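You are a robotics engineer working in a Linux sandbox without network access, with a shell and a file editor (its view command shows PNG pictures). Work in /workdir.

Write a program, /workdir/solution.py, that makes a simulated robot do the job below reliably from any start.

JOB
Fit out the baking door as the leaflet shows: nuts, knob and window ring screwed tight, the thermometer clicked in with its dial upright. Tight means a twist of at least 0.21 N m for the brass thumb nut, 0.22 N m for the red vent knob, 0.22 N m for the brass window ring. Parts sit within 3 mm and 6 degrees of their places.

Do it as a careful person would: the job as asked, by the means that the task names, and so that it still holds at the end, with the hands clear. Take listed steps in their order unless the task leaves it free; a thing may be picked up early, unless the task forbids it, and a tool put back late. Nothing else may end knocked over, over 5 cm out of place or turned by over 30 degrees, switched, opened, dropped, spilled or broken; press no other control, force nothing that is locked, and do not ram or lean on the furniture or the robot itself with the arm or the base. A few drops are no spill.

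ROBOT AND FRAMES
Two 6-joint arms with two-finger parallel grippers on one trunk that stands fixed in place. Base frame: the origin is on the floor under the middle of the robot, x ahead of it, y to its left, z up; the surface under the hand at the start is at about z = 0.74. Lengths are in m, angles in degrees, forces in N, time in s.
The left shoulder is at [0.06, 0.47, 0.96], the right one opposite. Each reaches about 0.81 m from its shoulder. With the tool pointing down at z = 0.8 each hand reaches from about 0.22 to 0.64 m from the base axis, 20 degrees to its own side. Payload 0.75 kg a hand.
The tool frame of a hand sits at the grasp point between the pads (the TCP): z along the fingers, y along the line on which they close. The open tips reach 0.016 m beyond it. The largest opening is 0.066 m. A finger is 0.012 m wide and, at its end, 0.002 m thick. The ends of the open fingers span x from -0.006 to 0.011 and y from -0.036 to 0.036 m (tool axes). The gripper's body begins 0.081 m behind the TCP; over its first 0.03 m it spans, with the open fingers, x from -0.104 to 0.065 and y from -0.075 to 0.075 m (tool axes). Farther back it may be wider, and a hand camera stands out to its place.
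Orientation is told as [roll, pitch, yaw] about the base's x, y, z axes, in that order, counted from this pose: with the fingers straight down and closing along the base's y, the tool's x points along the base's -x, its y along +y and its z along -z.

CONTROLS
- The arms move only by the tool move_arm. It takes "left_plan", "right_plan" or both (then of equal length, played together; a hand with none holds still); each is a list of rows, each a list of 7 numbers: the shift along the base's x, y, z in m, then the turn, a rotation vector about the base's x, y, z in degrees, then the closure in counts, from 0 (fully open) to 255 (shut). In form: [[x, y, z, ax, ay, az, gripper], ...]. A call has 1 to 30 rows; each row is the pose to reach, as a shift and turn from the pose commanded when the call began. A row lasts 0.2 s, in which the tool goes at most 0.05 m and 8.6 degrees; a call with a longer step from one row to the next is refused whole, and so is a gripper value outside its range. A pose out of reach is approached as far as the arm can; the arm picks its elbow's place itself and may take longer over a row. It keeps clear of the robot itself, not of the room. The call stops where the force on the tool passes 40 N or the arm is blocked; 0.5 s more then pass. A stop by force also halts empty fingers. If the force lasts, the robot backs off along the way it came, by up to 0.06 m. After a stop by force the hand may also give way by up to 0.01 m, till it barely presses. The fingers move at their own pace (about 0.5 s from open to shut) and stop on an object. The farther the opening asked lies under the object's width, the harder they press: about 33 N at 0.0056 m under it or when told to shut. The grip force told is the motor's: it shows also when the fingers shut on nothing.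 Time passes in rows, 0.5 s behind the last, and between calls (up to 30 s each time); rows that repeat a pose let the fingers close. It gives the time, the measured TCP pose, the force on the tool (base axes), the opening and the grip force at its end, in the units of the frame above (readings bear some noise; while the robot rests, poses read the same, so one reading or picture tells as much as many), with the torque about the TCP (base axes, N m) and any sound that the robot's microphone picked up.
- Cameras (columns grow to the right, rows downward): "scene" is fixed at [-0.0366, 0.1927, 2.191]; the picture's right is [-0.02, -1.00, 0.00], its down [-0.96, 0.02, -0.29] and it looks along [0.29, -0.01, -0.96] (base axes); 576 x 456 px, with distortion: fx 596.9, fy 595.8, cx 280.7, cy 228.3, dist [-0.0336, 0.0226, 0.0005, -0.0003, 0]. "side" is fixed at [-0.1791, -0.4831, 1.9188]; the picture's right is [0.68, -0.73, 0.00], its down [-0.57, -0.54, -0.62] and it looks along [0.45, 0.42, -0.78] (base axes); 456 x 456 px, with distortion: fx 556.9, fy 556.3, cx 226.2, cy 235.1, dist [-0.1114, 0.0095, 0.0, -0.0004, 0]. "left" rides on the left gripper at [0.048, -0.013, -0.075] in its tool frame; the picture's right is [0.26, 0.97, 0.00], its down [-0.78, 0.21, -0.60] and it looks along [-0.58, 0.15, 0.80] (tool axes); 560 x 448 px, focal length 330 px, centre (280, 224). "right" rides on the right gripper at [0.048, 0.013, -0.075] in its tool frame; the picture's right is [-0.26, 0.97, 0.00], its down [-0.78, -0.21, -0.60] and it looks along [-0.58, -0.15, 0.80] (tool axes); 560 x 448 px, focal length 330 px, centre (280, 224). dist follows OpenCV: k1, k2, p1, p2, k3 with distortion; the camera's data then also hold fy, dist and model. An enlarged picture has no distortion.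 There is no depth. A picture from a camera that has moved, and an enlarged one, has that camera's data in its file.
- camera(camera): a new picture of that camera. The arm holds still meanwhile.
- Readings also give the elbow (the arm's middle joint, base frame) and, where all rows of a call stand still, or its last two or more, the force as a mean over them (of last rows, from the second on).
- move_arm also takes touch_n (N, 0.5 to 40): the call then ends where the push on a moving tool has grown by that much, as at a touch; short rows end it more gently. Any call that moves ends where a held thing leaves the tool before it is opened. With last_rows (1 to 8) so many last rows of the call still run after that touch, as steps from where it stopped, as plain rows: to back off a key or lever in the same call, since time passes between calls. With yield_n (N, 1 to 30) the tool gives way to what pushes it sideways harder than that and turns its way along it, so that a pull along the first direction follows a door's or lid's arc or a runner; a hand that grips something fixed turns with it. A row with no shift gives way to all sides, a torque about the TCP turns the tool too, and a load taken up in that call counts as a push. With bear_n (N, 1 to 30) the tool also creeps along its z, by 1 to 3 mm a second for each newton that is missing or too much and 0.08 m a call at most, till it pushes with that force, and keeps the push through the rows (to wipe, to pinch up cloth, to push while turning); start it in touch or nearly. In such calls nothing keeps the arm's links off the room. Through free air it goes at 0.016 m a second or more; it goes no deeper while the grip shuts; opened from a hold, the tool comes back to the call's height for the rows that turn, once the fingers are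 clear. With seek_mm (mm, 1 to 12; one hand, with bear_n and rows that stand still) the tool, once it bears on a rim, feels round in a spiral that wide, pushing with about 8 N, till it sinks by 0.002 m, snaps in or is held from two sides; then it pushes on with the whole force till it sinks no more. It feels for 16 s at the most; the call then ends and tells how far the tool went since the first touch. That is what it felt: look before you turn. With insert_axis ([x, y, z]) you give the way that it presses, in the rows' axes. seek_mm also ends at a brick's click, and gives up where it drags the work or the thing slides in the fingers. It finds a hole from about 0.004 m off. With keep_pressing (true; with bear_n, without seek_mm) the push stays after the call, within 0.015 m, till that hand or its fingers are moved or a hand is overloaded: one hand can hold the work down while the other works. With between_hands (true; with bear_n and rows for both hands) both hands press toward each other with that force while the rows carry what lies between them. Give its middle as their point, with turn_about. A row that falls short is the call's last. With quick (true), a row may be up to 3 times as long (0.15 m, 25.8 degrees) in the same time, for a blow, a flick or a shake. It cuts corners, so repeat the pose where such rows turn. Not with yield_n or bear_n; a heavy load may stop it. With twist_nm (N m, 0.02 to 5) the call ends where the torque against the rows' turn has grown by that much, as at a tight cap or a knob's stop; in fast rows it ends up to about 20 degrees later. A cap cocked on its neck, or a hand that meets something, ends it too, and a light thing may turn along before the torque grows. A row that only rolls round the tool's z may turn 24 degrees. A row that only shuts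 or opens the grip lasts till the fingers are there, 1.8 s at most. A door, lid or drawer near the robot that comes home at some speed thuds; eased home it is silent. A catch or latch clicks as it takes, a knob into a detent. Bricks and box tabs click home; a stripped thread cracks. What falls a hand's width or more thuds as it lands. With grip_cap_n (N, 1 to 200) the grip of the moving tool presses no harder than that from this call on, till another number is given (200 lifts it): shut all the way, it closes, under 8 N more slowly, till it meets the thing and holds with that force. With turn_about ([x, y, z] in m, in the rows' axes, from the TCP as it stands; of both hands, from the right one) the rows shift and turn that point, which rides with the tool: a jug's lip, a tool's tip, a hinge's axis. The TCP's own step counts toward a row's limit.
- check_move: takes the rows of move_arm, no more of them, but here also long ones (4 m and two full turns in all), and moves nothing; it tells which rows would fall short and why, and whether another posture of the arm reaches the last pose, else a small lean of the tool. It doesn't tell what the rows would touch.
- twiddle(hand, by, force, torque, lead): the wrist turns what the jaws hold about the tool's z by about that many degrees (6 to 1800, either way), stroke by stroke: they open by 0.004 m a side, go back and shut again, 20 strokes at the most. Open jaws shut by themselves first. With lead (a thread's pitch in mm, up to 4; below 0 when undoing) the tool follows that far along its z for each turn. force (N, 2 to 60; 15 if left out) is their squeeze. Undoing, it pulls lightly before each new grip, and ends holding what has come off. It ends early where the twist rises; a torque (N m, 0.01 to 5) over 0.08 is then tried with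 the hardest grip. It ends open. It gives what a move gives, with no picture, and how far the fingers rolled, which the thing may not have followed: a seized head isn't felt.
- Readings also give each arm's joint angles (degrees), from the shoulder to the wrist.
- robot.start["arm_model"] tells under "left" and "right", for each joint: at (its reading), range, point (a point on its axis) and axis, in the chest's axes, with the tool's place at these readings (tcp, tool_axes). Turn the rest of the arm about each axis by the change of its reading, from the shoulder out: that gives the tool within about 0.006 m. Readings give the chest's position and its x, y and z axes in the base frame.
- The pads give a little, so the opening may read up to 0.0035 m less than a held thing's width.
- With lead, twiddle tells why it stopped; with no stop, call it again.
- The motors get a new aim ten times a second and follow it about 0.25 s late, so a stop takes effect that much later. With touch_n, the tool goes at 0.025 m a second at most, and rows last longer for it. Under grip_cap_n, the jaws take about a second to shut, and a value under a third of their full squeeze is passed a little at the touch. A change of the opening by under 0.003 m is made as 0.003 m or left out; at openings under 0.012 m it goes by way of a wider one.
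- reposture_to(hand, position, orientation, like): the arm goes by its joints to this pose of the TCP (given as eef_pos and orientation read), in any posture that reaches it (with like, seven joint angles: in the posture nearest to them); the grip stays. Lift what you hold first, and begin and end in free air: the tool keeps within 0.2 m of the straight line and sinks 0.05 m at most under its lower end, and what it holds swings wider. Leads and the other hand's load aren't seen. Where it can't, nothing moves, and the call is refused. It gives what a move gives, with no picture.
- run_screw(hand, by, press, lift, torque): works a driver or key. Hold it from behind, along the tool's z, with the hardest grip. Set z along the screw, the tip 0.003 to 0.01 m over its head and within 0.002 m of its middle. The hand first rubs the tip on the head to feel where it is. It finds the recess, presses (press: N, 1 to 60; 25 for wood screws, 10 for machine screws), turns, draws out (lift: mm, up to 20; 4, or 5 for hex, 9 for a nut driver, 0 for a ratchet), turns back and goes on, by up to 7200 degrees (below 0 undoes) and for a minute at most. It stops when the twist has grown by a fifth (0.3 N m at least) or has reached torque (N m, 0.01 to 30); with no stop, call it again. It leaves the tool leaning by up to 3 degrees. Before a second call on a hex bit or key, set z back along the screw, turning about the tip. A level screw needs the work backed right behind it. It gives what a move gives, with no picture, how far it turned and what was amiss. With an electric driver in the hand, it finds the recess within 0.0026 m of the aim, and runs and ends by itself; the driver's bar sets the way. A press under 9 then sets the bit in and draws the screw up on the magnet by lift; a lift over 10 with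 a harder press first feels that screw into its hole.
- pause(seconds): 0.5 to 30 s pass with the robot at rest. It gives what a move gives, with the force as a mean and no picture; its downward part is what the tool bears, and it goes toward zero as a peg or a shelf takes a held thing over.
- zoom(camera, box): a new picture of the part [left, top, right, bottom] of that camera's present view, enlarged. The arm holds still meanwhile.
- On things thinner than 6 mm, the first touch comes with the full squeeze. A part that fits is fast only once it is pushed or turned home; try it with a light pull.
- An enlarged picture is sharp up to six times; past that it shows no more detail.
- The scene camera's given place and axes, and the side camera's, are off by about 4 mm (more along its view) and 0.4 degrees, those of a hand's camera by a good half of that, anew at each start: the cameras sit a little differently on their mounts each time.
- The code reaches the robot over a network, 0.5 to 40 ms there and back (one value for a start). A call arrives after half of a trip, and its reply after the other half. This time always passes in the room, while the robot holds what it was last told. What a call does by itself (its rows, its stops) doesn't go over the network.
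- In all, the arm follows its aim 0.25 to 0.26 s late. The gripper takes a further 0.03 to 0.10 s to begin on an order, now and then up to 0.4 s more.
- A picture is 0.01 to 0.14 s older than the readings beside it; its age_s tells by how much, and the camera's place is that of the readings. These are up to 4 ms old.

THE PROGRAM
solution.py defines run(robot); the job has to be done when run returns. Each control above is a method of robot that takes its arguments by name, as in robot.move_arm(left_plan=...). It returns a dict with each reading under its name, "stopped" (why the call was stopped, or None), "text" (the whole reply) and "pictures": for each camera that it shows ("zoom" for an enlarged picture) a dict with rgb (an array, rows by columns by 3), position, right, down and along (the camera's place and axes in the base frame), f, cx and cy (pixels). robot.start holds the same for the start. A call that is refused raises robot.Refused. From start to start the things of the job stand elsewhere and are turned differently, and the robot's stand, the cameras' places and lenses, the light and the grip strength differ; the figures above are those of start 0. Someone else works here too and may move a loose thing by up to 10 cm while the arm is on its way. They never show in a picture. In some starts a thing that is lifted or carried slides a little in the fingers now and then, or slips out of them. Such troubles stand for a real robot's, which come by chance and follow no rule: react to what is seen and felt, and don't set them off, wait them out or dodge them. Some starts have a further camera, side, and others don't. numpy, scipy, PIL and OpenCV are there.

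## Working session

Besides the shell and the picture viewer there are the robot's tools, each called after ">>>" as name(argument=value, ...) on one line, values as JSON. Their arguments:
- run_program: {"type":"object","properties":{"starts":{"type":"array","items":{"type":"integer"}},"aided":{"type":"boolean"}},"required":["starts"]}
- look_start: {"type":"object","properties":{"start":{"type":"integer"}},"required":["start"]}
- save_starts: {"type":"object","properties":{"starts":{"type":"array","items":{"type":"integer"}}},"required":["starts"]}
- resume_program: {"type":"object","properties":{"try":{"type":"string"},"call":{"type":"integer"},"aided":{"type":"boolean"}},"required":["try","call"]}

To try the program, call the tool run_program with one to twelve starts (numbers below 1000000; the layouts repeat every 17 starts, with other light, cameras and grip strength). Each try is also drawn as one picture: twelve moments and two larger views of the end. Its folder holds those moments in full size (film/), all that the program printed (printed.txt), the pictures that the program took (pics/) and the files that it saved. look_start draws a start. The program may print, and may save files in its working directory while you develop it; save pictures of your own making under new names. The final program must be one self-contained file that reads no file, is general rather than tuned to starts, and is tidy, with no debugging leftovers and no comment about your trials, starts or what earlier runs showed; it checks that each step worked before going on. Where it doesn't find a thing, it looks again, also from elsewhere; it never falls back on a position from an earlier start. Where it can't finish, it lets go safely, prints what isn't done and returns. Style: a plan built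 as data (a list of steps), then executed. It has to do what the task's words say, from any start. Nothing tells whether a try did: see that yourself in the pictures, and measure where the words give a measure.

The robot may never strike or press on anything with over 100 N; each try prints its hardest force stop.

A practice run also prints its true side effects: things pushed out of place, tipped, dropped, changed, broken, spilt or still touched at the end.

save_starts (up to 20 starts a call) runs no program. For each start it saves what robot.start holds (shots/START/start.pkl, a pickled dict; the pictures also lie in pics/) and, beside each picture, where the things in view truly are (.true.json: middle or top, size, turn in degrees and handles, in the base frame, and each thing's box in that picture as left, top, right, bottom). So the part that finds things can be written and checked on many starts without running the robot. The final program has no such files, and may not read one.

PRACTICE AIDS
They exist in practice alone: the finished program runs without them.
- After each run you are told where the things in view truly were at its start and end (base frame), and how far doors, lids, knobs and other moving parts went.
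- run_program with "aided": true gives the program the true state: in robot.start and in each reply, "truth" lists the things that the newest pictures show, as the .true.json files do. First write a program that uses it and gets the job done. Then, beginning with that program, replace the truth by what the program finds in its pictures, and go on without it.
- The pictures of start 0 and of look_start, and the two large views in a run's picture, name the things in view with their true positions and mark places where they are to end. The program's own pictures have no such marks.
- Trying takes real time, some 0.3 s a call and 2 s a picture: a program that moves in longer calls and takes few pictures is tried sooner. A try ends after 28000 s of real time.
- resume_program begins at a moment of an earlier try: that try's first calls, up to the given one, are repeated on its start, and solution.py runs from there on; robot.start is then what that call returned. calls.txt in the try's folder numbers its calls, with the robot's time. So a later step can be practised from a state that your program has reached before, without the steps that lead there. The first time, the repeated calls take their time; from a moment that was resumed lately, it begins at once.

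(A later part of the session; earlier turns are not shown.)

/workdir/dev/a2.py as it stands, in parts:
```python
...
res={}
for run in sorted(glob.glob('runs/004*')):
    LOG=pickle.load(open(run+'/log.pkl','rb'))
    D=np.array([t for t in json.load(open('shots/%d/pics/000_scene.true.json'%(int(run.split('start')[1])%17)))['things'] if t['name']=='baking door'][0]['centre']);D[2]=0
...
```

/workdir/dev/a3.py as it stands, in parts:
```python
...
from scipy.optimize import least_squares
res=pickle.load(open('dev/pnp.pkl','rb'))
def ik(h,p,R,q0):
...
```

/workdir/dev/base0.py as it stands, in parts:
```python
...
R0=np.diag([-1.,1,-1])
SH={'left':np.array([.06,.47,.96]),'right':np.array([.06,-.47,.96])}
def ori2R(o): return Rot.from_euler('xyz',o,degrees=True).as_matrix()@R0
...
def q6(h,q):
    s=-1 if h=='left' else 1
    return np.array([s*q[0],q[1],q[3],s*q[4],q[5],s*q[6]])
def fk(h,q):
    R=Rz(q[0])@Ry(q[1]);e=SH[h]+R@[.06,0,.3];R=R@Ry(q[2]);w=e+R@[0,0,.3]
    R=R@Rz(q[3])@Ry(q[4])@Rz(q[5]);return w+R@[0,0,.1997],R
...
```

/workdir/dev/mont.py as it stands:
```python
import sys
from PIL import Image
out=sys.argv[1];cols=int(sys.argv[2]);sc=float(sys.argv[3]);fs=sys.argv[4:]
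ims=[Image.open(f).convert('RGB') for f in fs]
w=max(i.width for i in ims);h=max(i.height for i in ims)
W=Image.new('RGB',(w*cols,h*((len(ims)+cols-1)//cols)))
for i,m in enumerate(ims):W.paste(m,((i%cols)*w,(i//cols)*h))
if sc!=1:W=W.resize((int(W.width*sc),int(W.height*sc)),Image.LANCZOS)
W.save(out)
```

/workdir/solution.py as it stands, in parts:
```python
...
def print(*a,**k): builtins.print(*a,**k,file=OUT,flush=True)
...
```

View /workdir/pics/m.png

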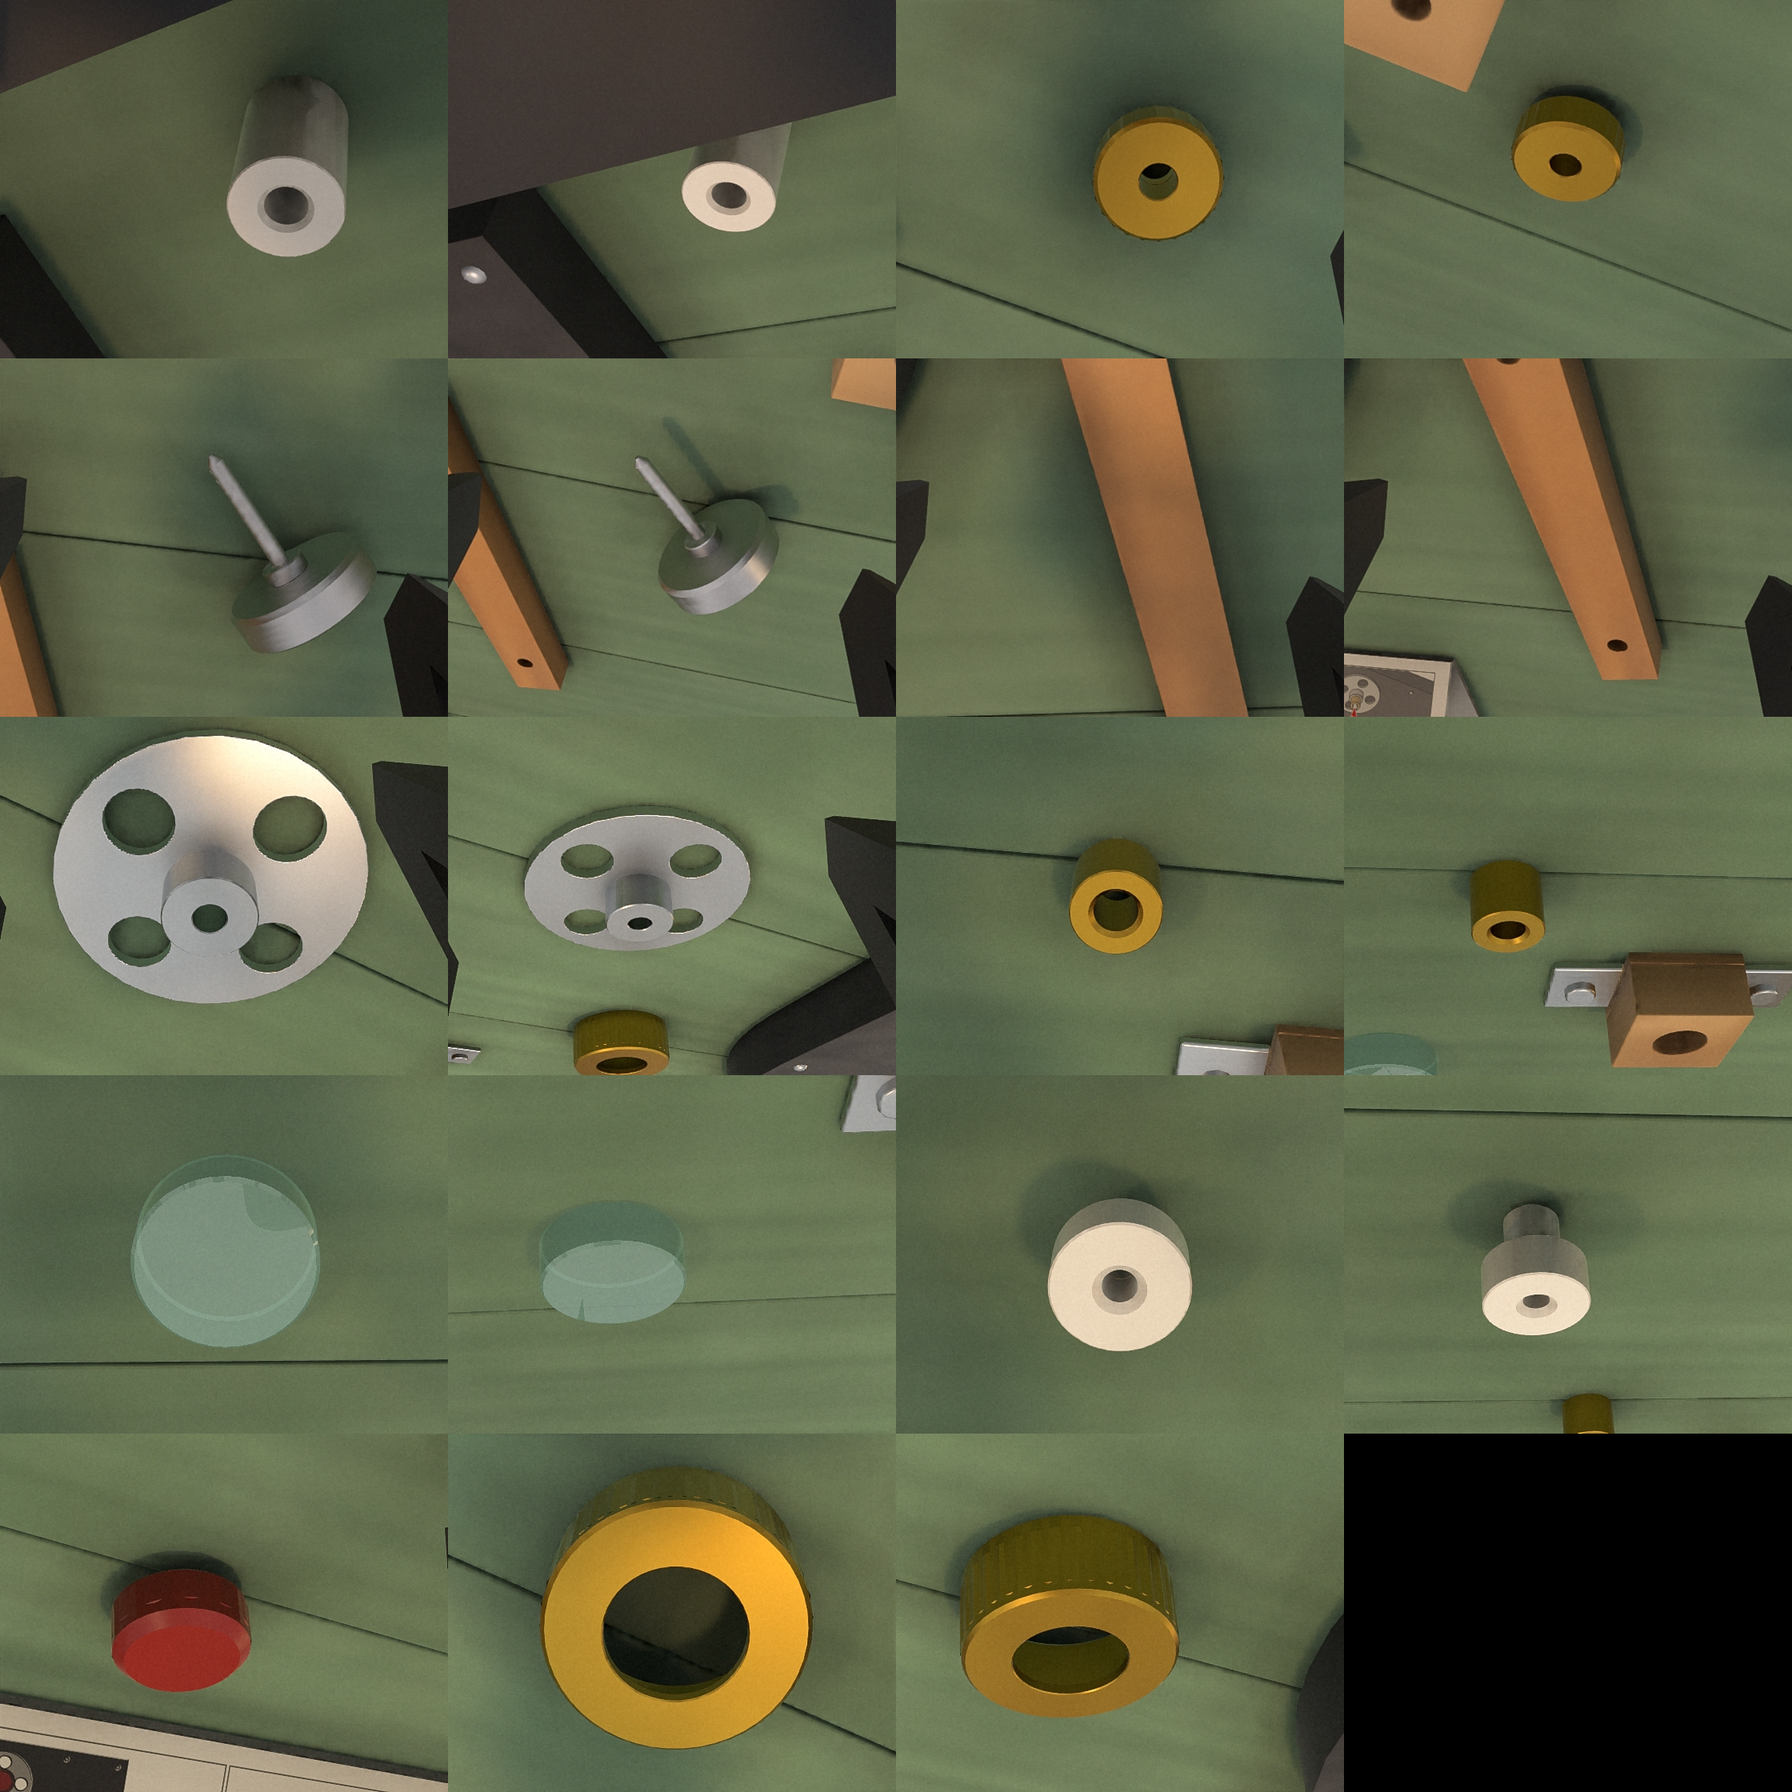

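```bash
cd /workdir; ls runs/005_start1/pics/*.png | tail -7; python3 dev/mont.py pics/m.png 3 1 $(ls runs/005_start1/pics/*.png | tail -6); cat > dev/a4.py <<'E'
import sys;sys.path.insert(0,'dev')
from base0 import *
from scipy.optimize import least_squares
def ik(h,p,R,q0):
    def f(q):
        a,b=fk(h,q);return np.r_[a-p,.2*Rot.from_matrix(b@R.T).as_rotvec()]
    return least_squares(f,q0).x
H=pickle.load(open('runs/005_start5/hyst.pkl','rb'))
for p,R,r in H[63:]:
    q=q6('left',r['left_joint angles']);qc=ik('left',p,R,q);qm=ik('left',np.array(r['left_eef_pos']),ori2R(r['left_orientation']),q)
    print((p*1e3).round(1),((r['left_eef_pos']-p)*1e3).round(1),qm[[0,1,2,4]].round(2),(qm-qc).round(2),r['left_ft_force'])
E
python3 dev/a4.py
```

```text
runs/005_start1/pics/034_right.png
runs/005_start1/pics/038_right.png
runs/005_start1/pics/040_right.png
runs/005_start1/pics/043_right.png
runs/005_start1/pics/045_right.png
runs/005_start1/pics/046_zoom.png
runs/005_start1/pics/047_zoom.png
[400.  30. 898.] [-1.9  2.9 -3.6] [-51.81  46.17  49.65  85.28] [ 0.5   0.22  0.3  -1.3   0.59  0.3 ] [4.7, -4.9, 1.4]
[400.  30. 896.] [-2.   3.3 -5.6] [-51.79  46.19  50.39  84.53] [ 0.51  0.18  0.76 -1.3   0.17  0.33] [7.0, -8.7, 2.5]
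[400.  30. 894.] [-1.7  2.8 -3.9] [-51.8   46.17  50.49  84.25] [ 0.51  0.09  0.59 -1.3   0.22  0.33] [7.4, -9.8, 2.3]
[400.  30. 892.] [-1.7  2.9 -3.6] [-51.79  46.3   50.56  84.14] [ 0.51  0.17  0.39 -1.3   0.44  0.34] [8.0, -8.5, 2.3]
[400.  30. 890.] [-1.4  2.4 -2.2] [-51.8   46.29  50.7   83.82] [ 0.51  0.09  0.27 -1.3   0.45  0.34] [6.4, -8.3, 3.8]
[400.  30. 888.] [-1.6  2.9 -2.6] [-51.78  46.33  51.09  83.49] [ 0.52  0.06  0.41 -1.31  0.44  0.36] [7.3, -8.0, 2.4]
[400.  30. 890.] [-1.7  3.  -4.7] [-51.79  46.29  51.18  83.44] [ 0.52  0.09  0.75 -1.31  0.07  0.36] [-0.9, 2.1, -0.9]
[400.  30. 892.] [-2.4  3.7 -6.5] [-51.8   46.3   51.12  83.78] [ 0.51  0.17  0.95 -1.3   0.08  0.34] [-3.9, 5.0, -1.7]
[400.  30. 894.] [-2.4  4.1 -7. ] [-51.77  46.26  50.92  84.13] [ 0.53  0.19  1.02 -1.3   0.1   0.36] [-7.3, 8.6, -2.8]
[400.  30. 896.] [-2.6  4.2 -8.7] [-51.78  46.29  50.8   84.31] [ 0.52  0.28  1.17 -1.3  -0.04  0.35] [-5.5, 6.3, -3.4]
[400.  30. 898.] [-3.   4.6 -9.9] [-51.79  46.2   50.82  84.49] [ 0.52  0.25  1.46 -1.3  -0.21  0.33] [-6.5, 7.6, -4.3]
[400.  30. 900.] [-2.9  4.3 -9.2] [-51.8   46.19  50.31  85.  ] [ 0.5   0.3   1.24 -1.3  -0.03  0.31] [-7.2, 8.4, -3.2]
[400.  30. 902.] [-2.8  4.1 -9. ] [-51.81  46.08  50.09  85.23] [ 0.5   0.24  1.31 -1.3  -0.14  0.3 ] [-1.0, 3.9, -2.4]
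[400.  30. 904.] [ -3.2   4.3 -10.1] [-51.83  46.14  49.82  85.65] [ 0.48  0.34  1.32 -1.3  -0.06  0.27] [-6.9, 8.0, -3.5]
[400.  30. 906.] [-2.7  3.9 -9.6] [-51.81  46.15  49.32  86.04] [ 0.49  0.4   1.12 -1.3  -0.01  0.38] [-7.0, 8.6, -3.8]
[400.  30. 908.] [ -2.9   4.  -10.5] [-51.82  46.06  49.28  86.17] [ 0.48  0.35  1.39 -1.3  -0.23  0.36] [-4.8, 6.3, -3.6]
[400.  30. 906.] [-2.4  3.6 -7.1] [-51.81  46.1   48.92  86.38] [ 0.5   0.35  0.73 -1.3   0.33  0.38] [-7.0, 8.2, -3.8]
[400.  30. 904.] [-2.1  3.1 -5. ] [-51.81  46.06  48.98  86.17] [ 0.49  0.26  0.48 -1.3   0.46  0.37] [2.1, -1.5, 0.4]
[400.  30. 902.] [-1.5  2.2 -3. ] [-51.82  46.07  48.95  85.88] [ 0.48  0.23  0.17 -1.3   0.51  0.37] [7.4, -8.8, 2.5]
[400.  30. 900.] [-1.7  2.7 -3.8] [-51.81  46.1   49.44  85.47] [ 0.5   0.2   0.37 -1.3   0.44  0.4 ] [7.1, -9.3, 2.5]
[401.2  28.4 900. ] [-2.8  4.2 -3.4] [-51.8   46.03  49.5   85.38] [ 0.5  -0.49  1.58 -1.3  -0.18  0.4 ] [-9.2, 12.7, -3.3]
[402.4  26.8 900. ] [-2.3  3.5  2.8] [-51.81  46.1   48.17  86.04] [ 0.49 -1.05  1.44 -1.3  -0.08  0.38] [-11.0, 14.3, -2.0]
[403.7  25.3 900. ] [-2.6  3.6  2.3] [-51.82  46.65  47.24  86.42] [ 0.49 -1.15  1.73 -1.3  -0.27  0.36] [-12.0, 15.2, -2.0]
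[404.9  23.7 900. ] [-2.4  3.5  2.5] [-51.82  47.36  45.88  87.07] [ 0.49 -1.12  1.64 -1.3  -0.21  0.35] [-12.5, 15.5, -3.3]
[406.1  22.1 900. ] [-2.3  3.4  2. ] [-51.82  47.97  44.83  87.41] [ 0.49 -1.22  1.92 -1.3  -0.49  0.34] [-12.7, 15.6, -3.1]
[407.3  20.5 900. ] [-2.4  3.8  2.3] [-51.81  48.64  43.51  88.16] [ 0.5  -1.27  1.97 -1.3  -0.39  0.34] [-12.2, 16.1, -1.8]
[406.1  22.1 900. ] [-1.7  2.5 -0.2] [-51.83  48.85  43.59  88.17] [ 0.48 -0.33  0.67 -1.3   0.26  0.31] [5.0, -7.8, 3.1]
[404.9  23.7 900. ] [-1.7  2.6 -6.9] [-51.82  48.98  44.64  87.59] [ 0.49  0.5   0.4  -1.3   0.31  0.34] [8.5, -10.3, 1.8]
[403.7  25.3 900. ] [ -1.7   2.4 -10.9] [-51.83  49.04  45.3   87.37] [ 0.48  1.24 -0.21 -1.29  0.68  0.33] [10.4, -14.1, 1.8]
[402.4  26.8 900. ] [ -2.6   3.8 -20. ] [-51.82  49.15  46.86  86.6 ] [ 0.48  2.    0.12 -1.29  0.49  0.35] [14.2, -18.7, 0.5]
[401.2  28.4 900. ] [ -2.8   3.6 -19.6] [-51.85  48.4   48.19  85.92] [ 0.46  1.89  0.26 -1.29  0.36  0.35] [13.5, -17.0, 0.5]
[400.  30. 900.] [ -2.5   3.4 -18.7] [-51.83  47.86  49.03  85.61] [ 0.48  1.97 -0.04 -1.29  0.58  0.37] [13.6, -17.0, 0.1]
[398.8  31.6 900. ] [ -2.6   3.2 -19.5] [-51.85  47.43  50.01  85.17] [ 0.46  2.13 -0.18 -1.29  0.66  0.36] [12.8, -17.1, -0.7]
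[397.6  33.2 900. ] [ -2.7   3.3 -18.7] [-51.84  46.67  51.28  84.56] [ 0.46  1.96  0.   -1.29  0.55  0.38] [13.0, -16.5, 0.2]
[396.3  34.7 900. ] [ -2.3   3.3 -18.6] [-51.82  46.16  52.2   84.14] [ 0.49  2.03 -0.14 -1.3   0.62  0.31] [12.4, -16.4, -0.5]
[395.1  36.3 900. ] [ -3.1   3.9 -18. ] [-51.84  45.31  53.67  83.52] [ 0.47  1.74  0.3  -1.3   0.47  0.31] [12.9, -16.2, -0.5]
[396.3  34.7 900. ] [ -3.7   4.9 -16.2] [-51.83  45.27  53.39  83.64] [ 0.48  1.14  1.05 -1.3   0.11  0.31] [-3.5, 4.1, -5.0]
[397.6  33.2 900. ] [ -3.2   4.1 -10.2] [-51.83  45.17  52.42  84.02] [ 0.48  0.46  1.14 -1.3   0.01  0.31] [-6.3, 7.1, -4.3]
[398.8  31.6 900. ] [-2.3  3.2 -3.2] [-51.82  45.06  51.26  84.49] [ 0.49 -0.24  1.07 -1.3  -0.02  0.41] [-9.9, 11.2, -2.5]
[400.  30. 900.] [-2.1  3.1  2. ] [-51.81  45.14  50.11  85.16] [ 0.49 -0.76  1.03 -1.3   0.13  0.4 ] [-10.9, 14.8, -2.2]
[401.6  31.2 900. ] [-3.6  1.7  2.5] [-51.82  45.09  50.11  85.11] [ 0.28 -0.81  1.03 -1.3   0.08  0.19] [-12.2, 14.8, -1.5]
[403.2  32.4 900. ] [-3.3  1.6  2.6] [-51.59  45.18  49.92  85.21] [ 0.3  -0.72  0.86 -1.3   0.18  0.11] [-4.1, 3.8, 0.0]
[404.7  33.7 900. ] [-3.1  1.6  2.4] [-51.37  45.2   49.93  85.19] [ 0.32 -0.71  0.87 -1.3   0.15  0.12] [-4.3, 6.8, -0.3]
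[406.3  34.9 900. ] [-3.2  1.5  2.6] [-51.18  45.21  49.86  85.25] [ 0.3  -0.7   0.81 -1.3   0.21  0.11] [-8.0, 8.9, -1.2]
[407.9  36.1 900. ] [-3.3  1.6  2.5] [-50.97  45.2   49.91  85.22] [ 0.3  -0.73  0.89 -1.3   0.17  0.11] [-7.2, 10.1, -0.4]
[409.5  37.3 900. ] [-3.5  1.5  2.3] [-50.79  45.21  49.92  85.2 ] [ 0.28 -0.72  0.92 -1.3   0.14  0.18] [-8.0, 8.4, -1.4]
[407.9  36.1 900. ] [-1.5  3.   2.3] [-50.74  45.22  49.9   85.21] [ 0.54 -0.71  0.88 -1.3   0.16  0.44] [-2.8, 3.1, 1.2]
[406.3  34.9 900. ] [-1.   3.3  2.5] [-50.88  45.22  49.87  85.24] [ 0.6  -0.7   0.83 -1.3   0.2   0.6 ] [-6.2, 8.7, -0.3]
[404.7  33.7 900. ] [-0.7  3.6  2.1] [-51.05  45.19  50.    85.14] [ 0.64 -0.72  0.94 -1.3   0.1   0.54] [-5.1, 7.2, -0.4]
[403.2  32.4 900. ] [-0.9  3.1  2.3] [-51.3   45.28  49.78  85.25] [ 0.59 -0.62  0.72 -1.3   0.22  0.49] [-7.8, 10.2, -1.4]
[401.6  31.2 900. ] [-0.5  3.5  2.2] [-51.45  45.25  49.87  85.2 ] [ 0.65 -0.65  0.79 -1.3   0.17  0.55] [-5.1, 7.8, -1.0]
[400.  30. 900.] [-0.8  3.   2.4] [-51.71  45.29  49.75  85.27] [ 0.59 -0.61  0.67 -1.3   0.24  0.59] [2.1, -1.9, 2.7]
[398.4  28.8 900. ] [-0.7  3.1  2.2] [-51.91  45.28  49.81  85.22] [ 0.61 -0.62  0.74 -1.3   0.19  0.61] [3.9, -4.8, 3.0]
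[396.8  27.6 900. ] [-0.4  3.4  1.6] [-52.07  45.37  49.75  85.28] [ 0.65 -0.53  0.69 -1.3   0.25  0.65] [4.5, -4.3, 3.7]
[395.3  26.3 900. ] [-0.6  3.5  1.7] [-52.28  45.34  49.79  85.27] [ 0.64 -0.57  0.74 -1.31  0.23  0.64] [-3.1, 4.5, 0.1]
[393.7  25.1 900. ] [-0.5  3.6  1.5] [-52.48  45.33  49.85  85.22] [ 0.65 -0.58  0.81 -1.31  0.17  0.66] [3.8, -4.0, 2.6]
[395.3  26.3 900. ] [-2.2  2.4  1.4] [-52.48  45.32  49.89  85.18] [ 0.44 -0.59  0.84 -1.31  0.15  0.44] [0.2, -0.5, 1.8]
[396.8  27.6 900. ] [-3.   1.6  1.3] [-52.39  45.33  49.9   85.17] [ 0.32 -0.58  0.83 -1.31  0.14  0.23] [-5.1, 5.8, 0.1]
[398.4  28.8 900. ] [-2.9  1.7  1.2] [-52.17  45.33  49.9   85.16] [ 0.34 -0.57  0.83 -1.31  0.13  0.24] [-3.3, 1.5, 1.4]
[400.  30. 900.] [-3.1  1.6  1.2] [-51.99  45.33  49.91  85.17] [ 0.32 -0.57  0.83 -1.3   0.14  0.22] [-2.4, 2.9, -0.6]
[400.  30. 900.] [-3.   1.7  0.9] [-51.97  45.44  49.77  85.3 ] [ 0.33 -0.46  0.69 -1.3   0.27  0.23] [-2.1, 2.8, 1.1]
[400.  30. 900.] [-2.7  2.1  0.5] [-51.92  45.41  49.9   85.2 ] [ 0.38 -0.49  0.83 -1.3   0.17  0.18] [-2.0, 2.2, 0.9]
[400.  30. 900.] [-2.6  2.2  0.2] [-51.91  45.41  49.95  85.14] [ 0.4  -0.49  0.88 -1.3   0.11  0.2 ] [-2.4, 1.5, 1.1]
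```

View /workdir/pics/m.png

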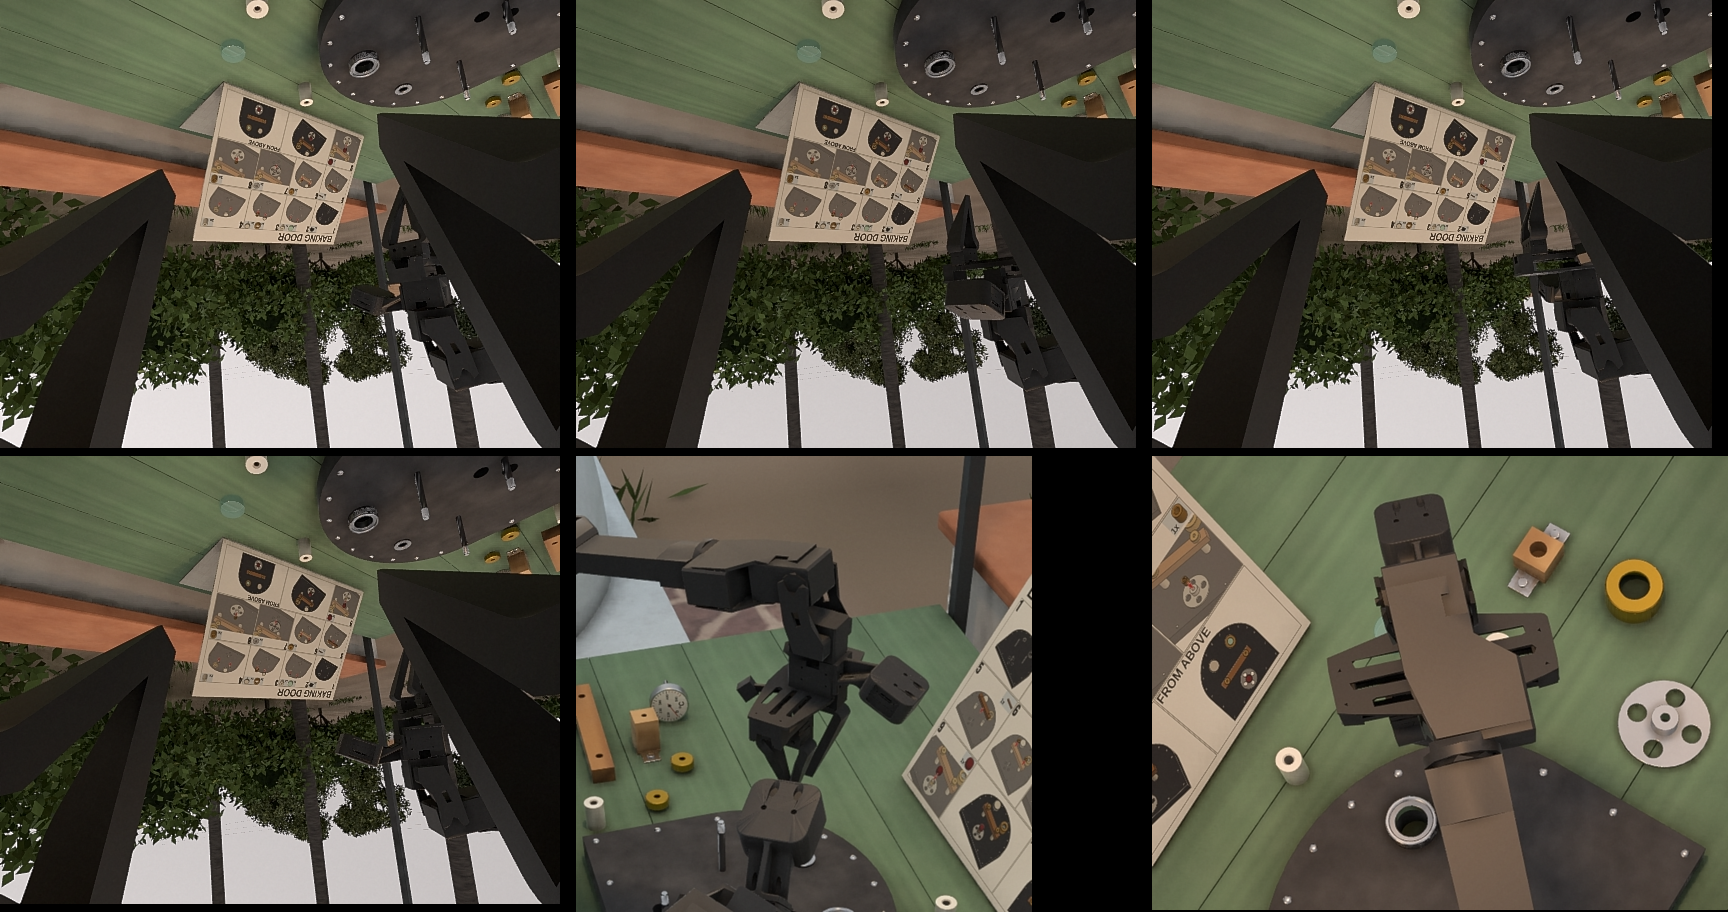

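```bash
cd /workdir
cat > dev/a5.py <<'E'
import sys;sys.path.insert(0,'dev')
from base0 import *
import glob
from scipy.optimize import least_squares
def ik(h,p,R,q0):
    def f(q):
        a,b=fk(h,q);return np.r_[a-p,.2*Rot.from_matrix(b@R.T).as_rotvec()]
    return least_squares(f,q0).x
def jac(h,q):
    p,R=fk(h,q);J=np.zeros((6,6))
    for j in range(6):
        d=q.copy();d[j]+=.01;a,b=fk(h,d);J[:,j]=np.r_[a-p,Rot.from_matrix(b@R.T).as_rotvec()]/np.radians(.01)
    return J
def row(h,p,R,r):
    q=q6(h,r[h+'_joint angles']);qc=ik(h,p,R,q);qm=ik(h,np.array(r[h+'_eef_pos']),ori2R(r[h+'_orientation']),q)
    return qm,qm-qc,jac(h,qm).T@np.r_[r[h+'_ft_force'],r[h+'_torque']]
H=pickle.load(open('runs/005_start5/hyst.pkl','rb'))
for a in (H[:63],H[63:]):
  X=[row('left',*x) for x in a];D=np.array([x[1] for x in X]);T=np.array([x[2] for x in X])
  print('q',X[0][0].round(0))
  for j in range(6):
    k=np.polyfit(D[:,j],T[:,j],1);print(j,k.round(3),np.std(T[:,j]-np.polyval(k,D[:,j])).round(3),D[:,j].min().round(2),D[:,j].max().round(2),T[:,j].min().round(2),T[:,j].max().round(2))
import matplotlib;matplotlib.use('Agg');import matplotlib.pyplot as plt
fig,ax=plt.subplots(3,6,figsize=(20,10))
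for run in sorted(glob.glob('runs/004*')):
  LOG=pickle.load(open(run+'/log.pkl','rb'))
  for h in('left','right'):
    X=[row(h,*e['cmd'],e['r']) for e in LOG if e['tag']=='door' and e['h']==h]
    Q=np.array([x[0] for x in X]);D=np.array([x[1] for x in X]);T=np.array([x[2] for x in X])
    reach=np.array([np.hypot(*(fk(h,q)[0]-.2*fk(h,q)[1][:,2]-SH[h])[:2]) for q in Q])
    for j in range(6):
        ax[0,j].plot(D[:,j],T[:,j],'.');ax[1,j].plot(np.diff(Q[:,j]),D[1:,j],'.');ax[2,j].plot(reach,D[:,j],'.')
plt.tight_layout();plt.savefig('pics/m.png',dpi=75)
E
python3 dev/a5.py
```

```text
q [-43.  21.  91.  -1.  68.   1.]
0 [ 0.808 -0.516] 0.202 0.36 0.8 -0.63 0.4
1 [0.427 0.395] 0.982 -1.16 1.47 -1.9 2.13
2 [ 5.497 -0.211] 0.652 -0.56 0.78 -3.88 3.86
3 [2.246 2.595] 0.095 -1.2 -1.16 -0.3 0.15
4 [-4.051  4.015] 0.736 0.54 1.33 -2.52 2.15
5 [ 0.082 -0.077] 0.018 0.61 1.22 -0.05 0.05
q [-52.  46.  50.  -1.  85.   0.]
0 [ 1.447 -0.689] 0.301 0.28 0.65 -0.9 0.89
1 [-0.639  0.237] 1.625 -1.27 2.13 -2.64 2.91
2 [ 5.74  -4.216] 1.561 -0.21 1.97 -5.3 5.06
3 [-1.919 -2.512] 0.118 -1.31 -1.29 -0.35 0.31
4 [-7.495  1.613] 1.367 -0.49 0.68 -4.41 3.79
5 [ 0.119 -0.051] 0.024 0.11 0.66 -0.07 0.06Traceback (most recent call last):
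  File "/workdir/dev/a5.py", line 23, in <module>
    import matplotlib;matplotlib.use('Agg');import matplotlib.pyplot as plt
    ^^^^^^^^^^^^^^^^^
ModuleNotFoundError: No module named 'matplotlib'
```

```bash
cd /workdir; cat > dev/a5.py <<'E'
import sys;sys.path.insert(0,'dev')
from base0 import *
import glob
from scipy.optimize import least_squares
def ik(h,p,R,q0):
    def f(q):
        a,b=fk(h,q);return np.r_[a-p,.2*Rot.from_matrix(b@R.T).as_rotvec()]
    return least_squares(f,q0).x
for run in sorted(glob.glob('runs/004*')):
  LOG=pickle.load(open(run+'/log.pkl','rb'));st=pickle.load(open('shots/%s/start.pkl'%run.split('start')[1],'rb'))
  for h in('left','right'):
    E=[e for e in LOG if e['tag']=='door' and e['h']==h]
    fix=ori2R(st[h+'_orientation']).T@R0
    Q=[];S=[]
    for a,e in zip(E,E[1:]):
        r=e['r'];q=q6(h,r[h+'_joint angles']);qm=ik(h,np.array(r[h+'_eef_pos']),ori2R(r[h+'_orientation']),q);Q.append(qm)
        p,R=e['cmd'];p0,R1=a['cmd'];Rb=Rot.from_rotvec(-.05*Rot.from_matrix(R@R1.T).as_rotvec()).as_matrix()@R
        S.append(ik(h,p,R,q)-ik(h,p+.05*(p0-p),Rb,q))
    Q=np.array(Q);S=np.array(S);sg=np.tanh(S/.1)
    l2=.306*np.sin(np.radians(Q[:,1]+11.3));l3=.3*np.sin(np.radians(Q[:,1]+Q[:,2]));ld=(l2*1.4+l3)
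    def f(x):
        D=np.array([q-ik(h,e['cmd'][0]+x[:3]*1e-3,e['cmd'][1]@fix,q) for q,e in zip(Q,E[1:])])
        b=np.tile(x[3:9],(len(Q),1));b[:,1]+=x[9]*(ld-.4);m=np.zeros_like(b);m[:,1]=x[10];m[:,2]=x[11];m[:,4]=x[12]
        return np.r_[(D+sg*b-m).ravel(),x[:3]*.02]
    s=least_squares(f,np.zeros(13),loss='soft_l1',f_scale=.2,max_nfev=8,diff_step=1e-3,x_scale=1.)
    print(run[-7:],h,s.x[:3].round(1),'band',s.x[3:9].round(2),s.x[9].round(2),'mid',s.x[10:].round(2),'rms',np.sqrt((s.fun[:-3].reshape(-1,6)**2).mean(0)).round(2))
E
python3 dev/a5.py; python3 dev/mont.py pics/m.png 4 .8 $(ls runs/005_start1/pics/*.png | grep -v 000_ | head -6) $(ls runs/005_start1/pics/*right.png | grep -v 000_ | head -6 | sed -n '1p;4p')
```

```text
_start0 left [-0.5  1.3  1.1] band [ 0.62  0.31  0.11  0.19 -0.18  0.73] -0.36 mid [0.1  0.2  0.84] rms [57.77 50.63 25.25 20.16 41.49 92.5 ]
_start0 right [ 2.8 -0.8  0.6] band [0.06 0.54 0.47 0.29 0.46 0.29] -0.11 mid [ 0.45 -0.41  1.29] rms [0.44 0.57 0.35 0.43 0.41 0.74]
start12 left [0.7 2.4 7.9] band [0.14 0.95 0.38 0.25 0.29 0.19] -1.18 mid [ 0.99 -0.19  0.65] rms [0.26 0.4  0.3  0.32 0.4  0.2 ]
start12 right [ 0.9 -2.4  8.2] band [ 0.12  0.53  0.3  -0.04  0.22  0.09] 2.92 mid [ 1.75 -0.02 -0.26] rms [0.28 0.41 0.61 0.32 0.42 0.17]
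_start2 left [0.5 2.5 7. ] band [0.12 0.73 0.43 0.32 0.21 0.27] 0.12 mid [ 0.56 -0.19  0.67] rms [0.2  0.41 0.44 0.41 0.54 0.27]
_start2 right [ 1.4 -1.4  1.9] band [0.12 0.56 0.7  0.28 0.39 0.18] 0.25 mid [ 0.46 -0.02  0.7 ] rms [0.26 0.7  0.49 0.36 0.57 0.39]
_start7 left [2.  1.1 9.3] band [0.21 0.64 0.26 0.31 0.11 0.3 ] -1.18 mid [ 0.72 -0.04  0.55] rms [0.2  0.57 0.38 0.41 0.44 0.16]
_start7 right [ 0.2 -2.   1.1] band [0.14 0.77 0.42 0.14 0.23 0.21] -1.04 mid [ 0.73 -0.24  0.65] rms [0.14 0.17 0.22 0.3  0.27 0.22]
```

View /workdir/pics/m.png

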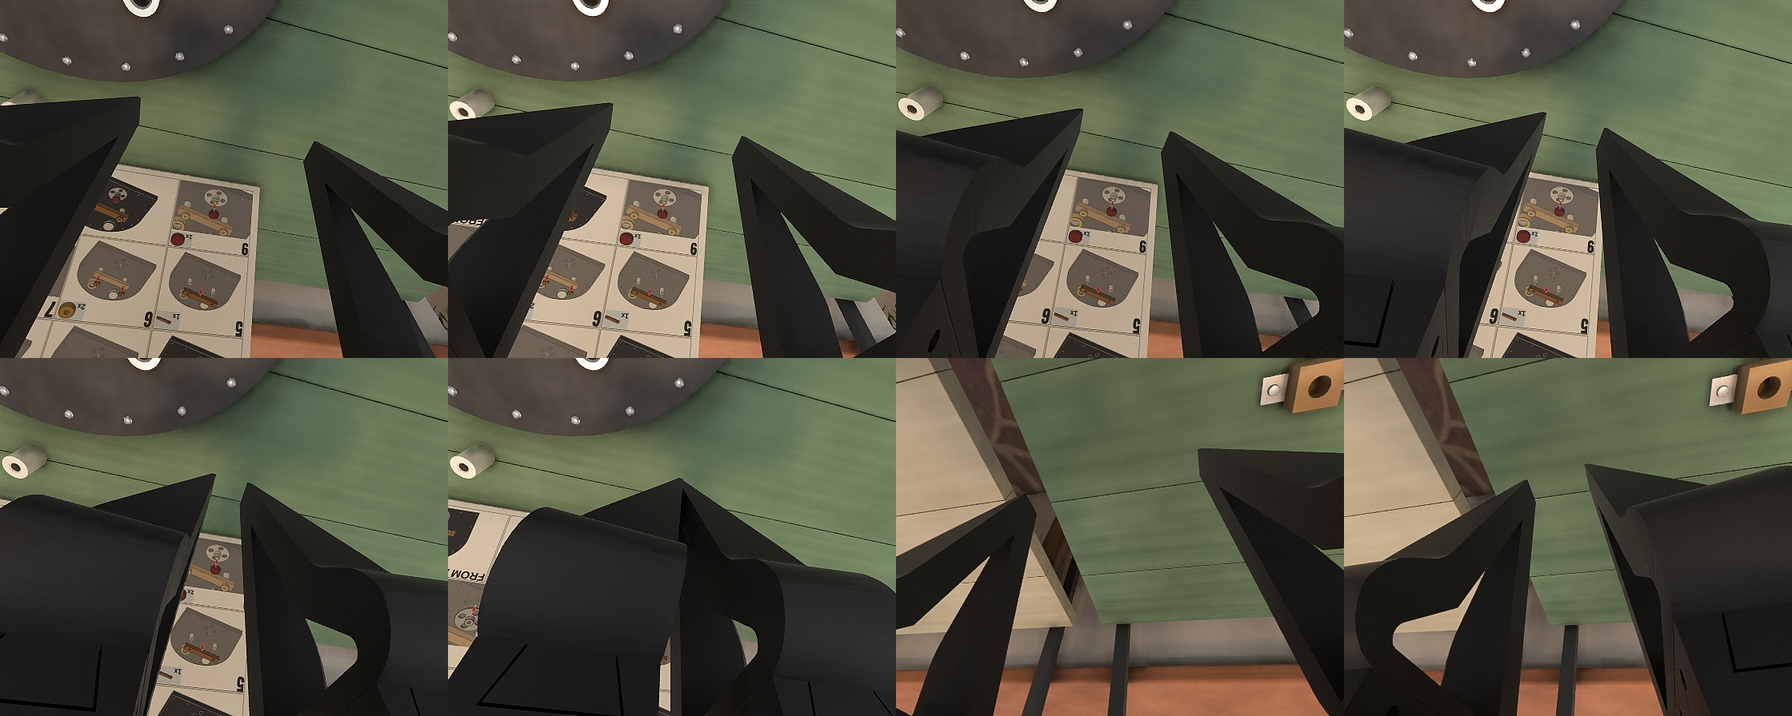

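```bash
cd /workdir; grep -a "left go" runs/004_start0/printed.txt | head -7 | cut -c1-330; cat > dev/a6.py <<'E'
import sys;sys.path.insert(0,'dev')
from base0 import *
import cv2,json
from scipy.optimize import least_squares
# ortho / side overlays from the PnP poses
res=pickle.load(open('dev/pnp.pkl','rb'))
V=[v for r in res.values() for v in r if v['n']>=10 and v['rms']<.25]
def prj(v,P):
    d=(P+v['D']-v['C'])@v['R'];return np.array([280,224])+v['e']['pic']['f']*d[:,:2]/d[:,2:],d[:,2]
rows=[]
for c in [(-15,75),(-15,-75),(-100,0),(80,-65),(80,65),(160,0)]:
    row=[]
    cand=[]
    for v in V:
        P=np.array([[c[0]/1e3,c[1]/1e3,z] for z in(.76,.845 if c[0]<0 else .78)]);u,z=prj(v,P)
        if (u[:,0]>150).all() and (u[:,0]<420).all() and (u[:,1]>15).all() and (u[:,1]<300).all():
            d=P[0]+v['D']-v['C'];cand.append((z[0]*np.linalg.norm(d)/np.hypot(*d[:2]),v))
    cand.sort(key=lambda a:a[0])
    for _,v in cand[:2]:
        d=np.array([c[0]/1e3,c[1]/1e3,0])+v['D']-v['C'];d[2]=0;d/=np.linalg.norm(d);t=np.array([d[1],-d[0],0])
        a,z=np.meshgrid(np.arange(-28,28,.2),np.arange(850,735,-.2))
        P=np.array([c[0],c[1],0])+a[...,None]*t+z[...,None]*np.array([0,0,1.])
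        u,_=prj(v,P.reshape(-1,3)/1e3);u=u.reshape(*a.shape,2).astype(np.float32)
        im=cv2.remap(v['e']['pic']['rgb'],u[...,0],u[...,1],cv2.INTER_CUBIC)
        im=(255*(im/255.)**.6).astype(np.uint8)
        for zz in range(740,850,10):
            y=int((850-zz)*5);cv2.line(im,(0,y),(60,y),(255,0,0));cv2.putText(im,str(zz),(0,y-2),0,.4,(255,255,0))
        cv2.line(im,(140,0),(140,575),(0,255,255))
        rows.append(im)
while len(rows)<12:rows.append(rows[0]*0)
cv2.imwrite('pics/m.png',np.vstack([np.hstack(rows[:6]),np.hstack(rows[6:12])])[...,::-1])
E
python3 dev/a6.py
```

```text
left go [0.3  0.62 1.02] err [-2.9 -1.5  4.1] [-1.2  0.2  0.1] [-5.6, -4.5, -2.9] [-32.7, -13.9, 0.0, 111.9, 0.9, 82.9, -32.7] None 0.066 
left go [0.2719 0.2113 0.9893] err [-0.7  4.1  5.6] [-0.5  0.1  0.2] [-6.1, 6.5, -3.1] [50.1, -4.2, 0.0, 107.5, 0.4, 76.4, 32.1] None 0.066 
left go [0.3429 0.3889 0.9154] err [-2.6  0.5 10.2] [-0.9  0.7 -0.3] [-0.4, -0.8, 3.5] [6.4, -10.4, 0.0, 129.9, 17.4, 55.2, -71.7] None 0.066 
left go [0.1969 0.3152 0.9894] err [-1.3  3.6 -1.4] [-0.   0.5 -0.2] [1.1, -0.9, -5.4] [56.7, -37.2, 0.0, 137.5, -9.4, 68.4, 40.7] None 0.066 
left go [0.2276 0.2758 0.9375] err [-2.3  2.4  2.7] [-0.6  0.  -0.4] [-4.1, 5.6, -1.0] [57.5, -22.2, 0.0, 137.3, -12.9, 54.7, 53.2] None 0.066 
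left go [0.1194 0.6727 0.99  ] err [ 0.8 -2.8  2.9] [-1.5  0.4 -0.2] [0.0, -7.4, -3.6] [-87.3, -9.3, 0.0, 119.1, 14.8, 97.7, -150.3] None 0.066 
left go [-0.0618  0.3965  0.9902] err [ 78.4 123.9   7.8] [ -2.8   0.2 -15.5] [-3.4, 7.3, 1.8] [-135.0, -34.6, 0.0, 138.5, 1.5, 107.4, -172.6] None 0.066 
```

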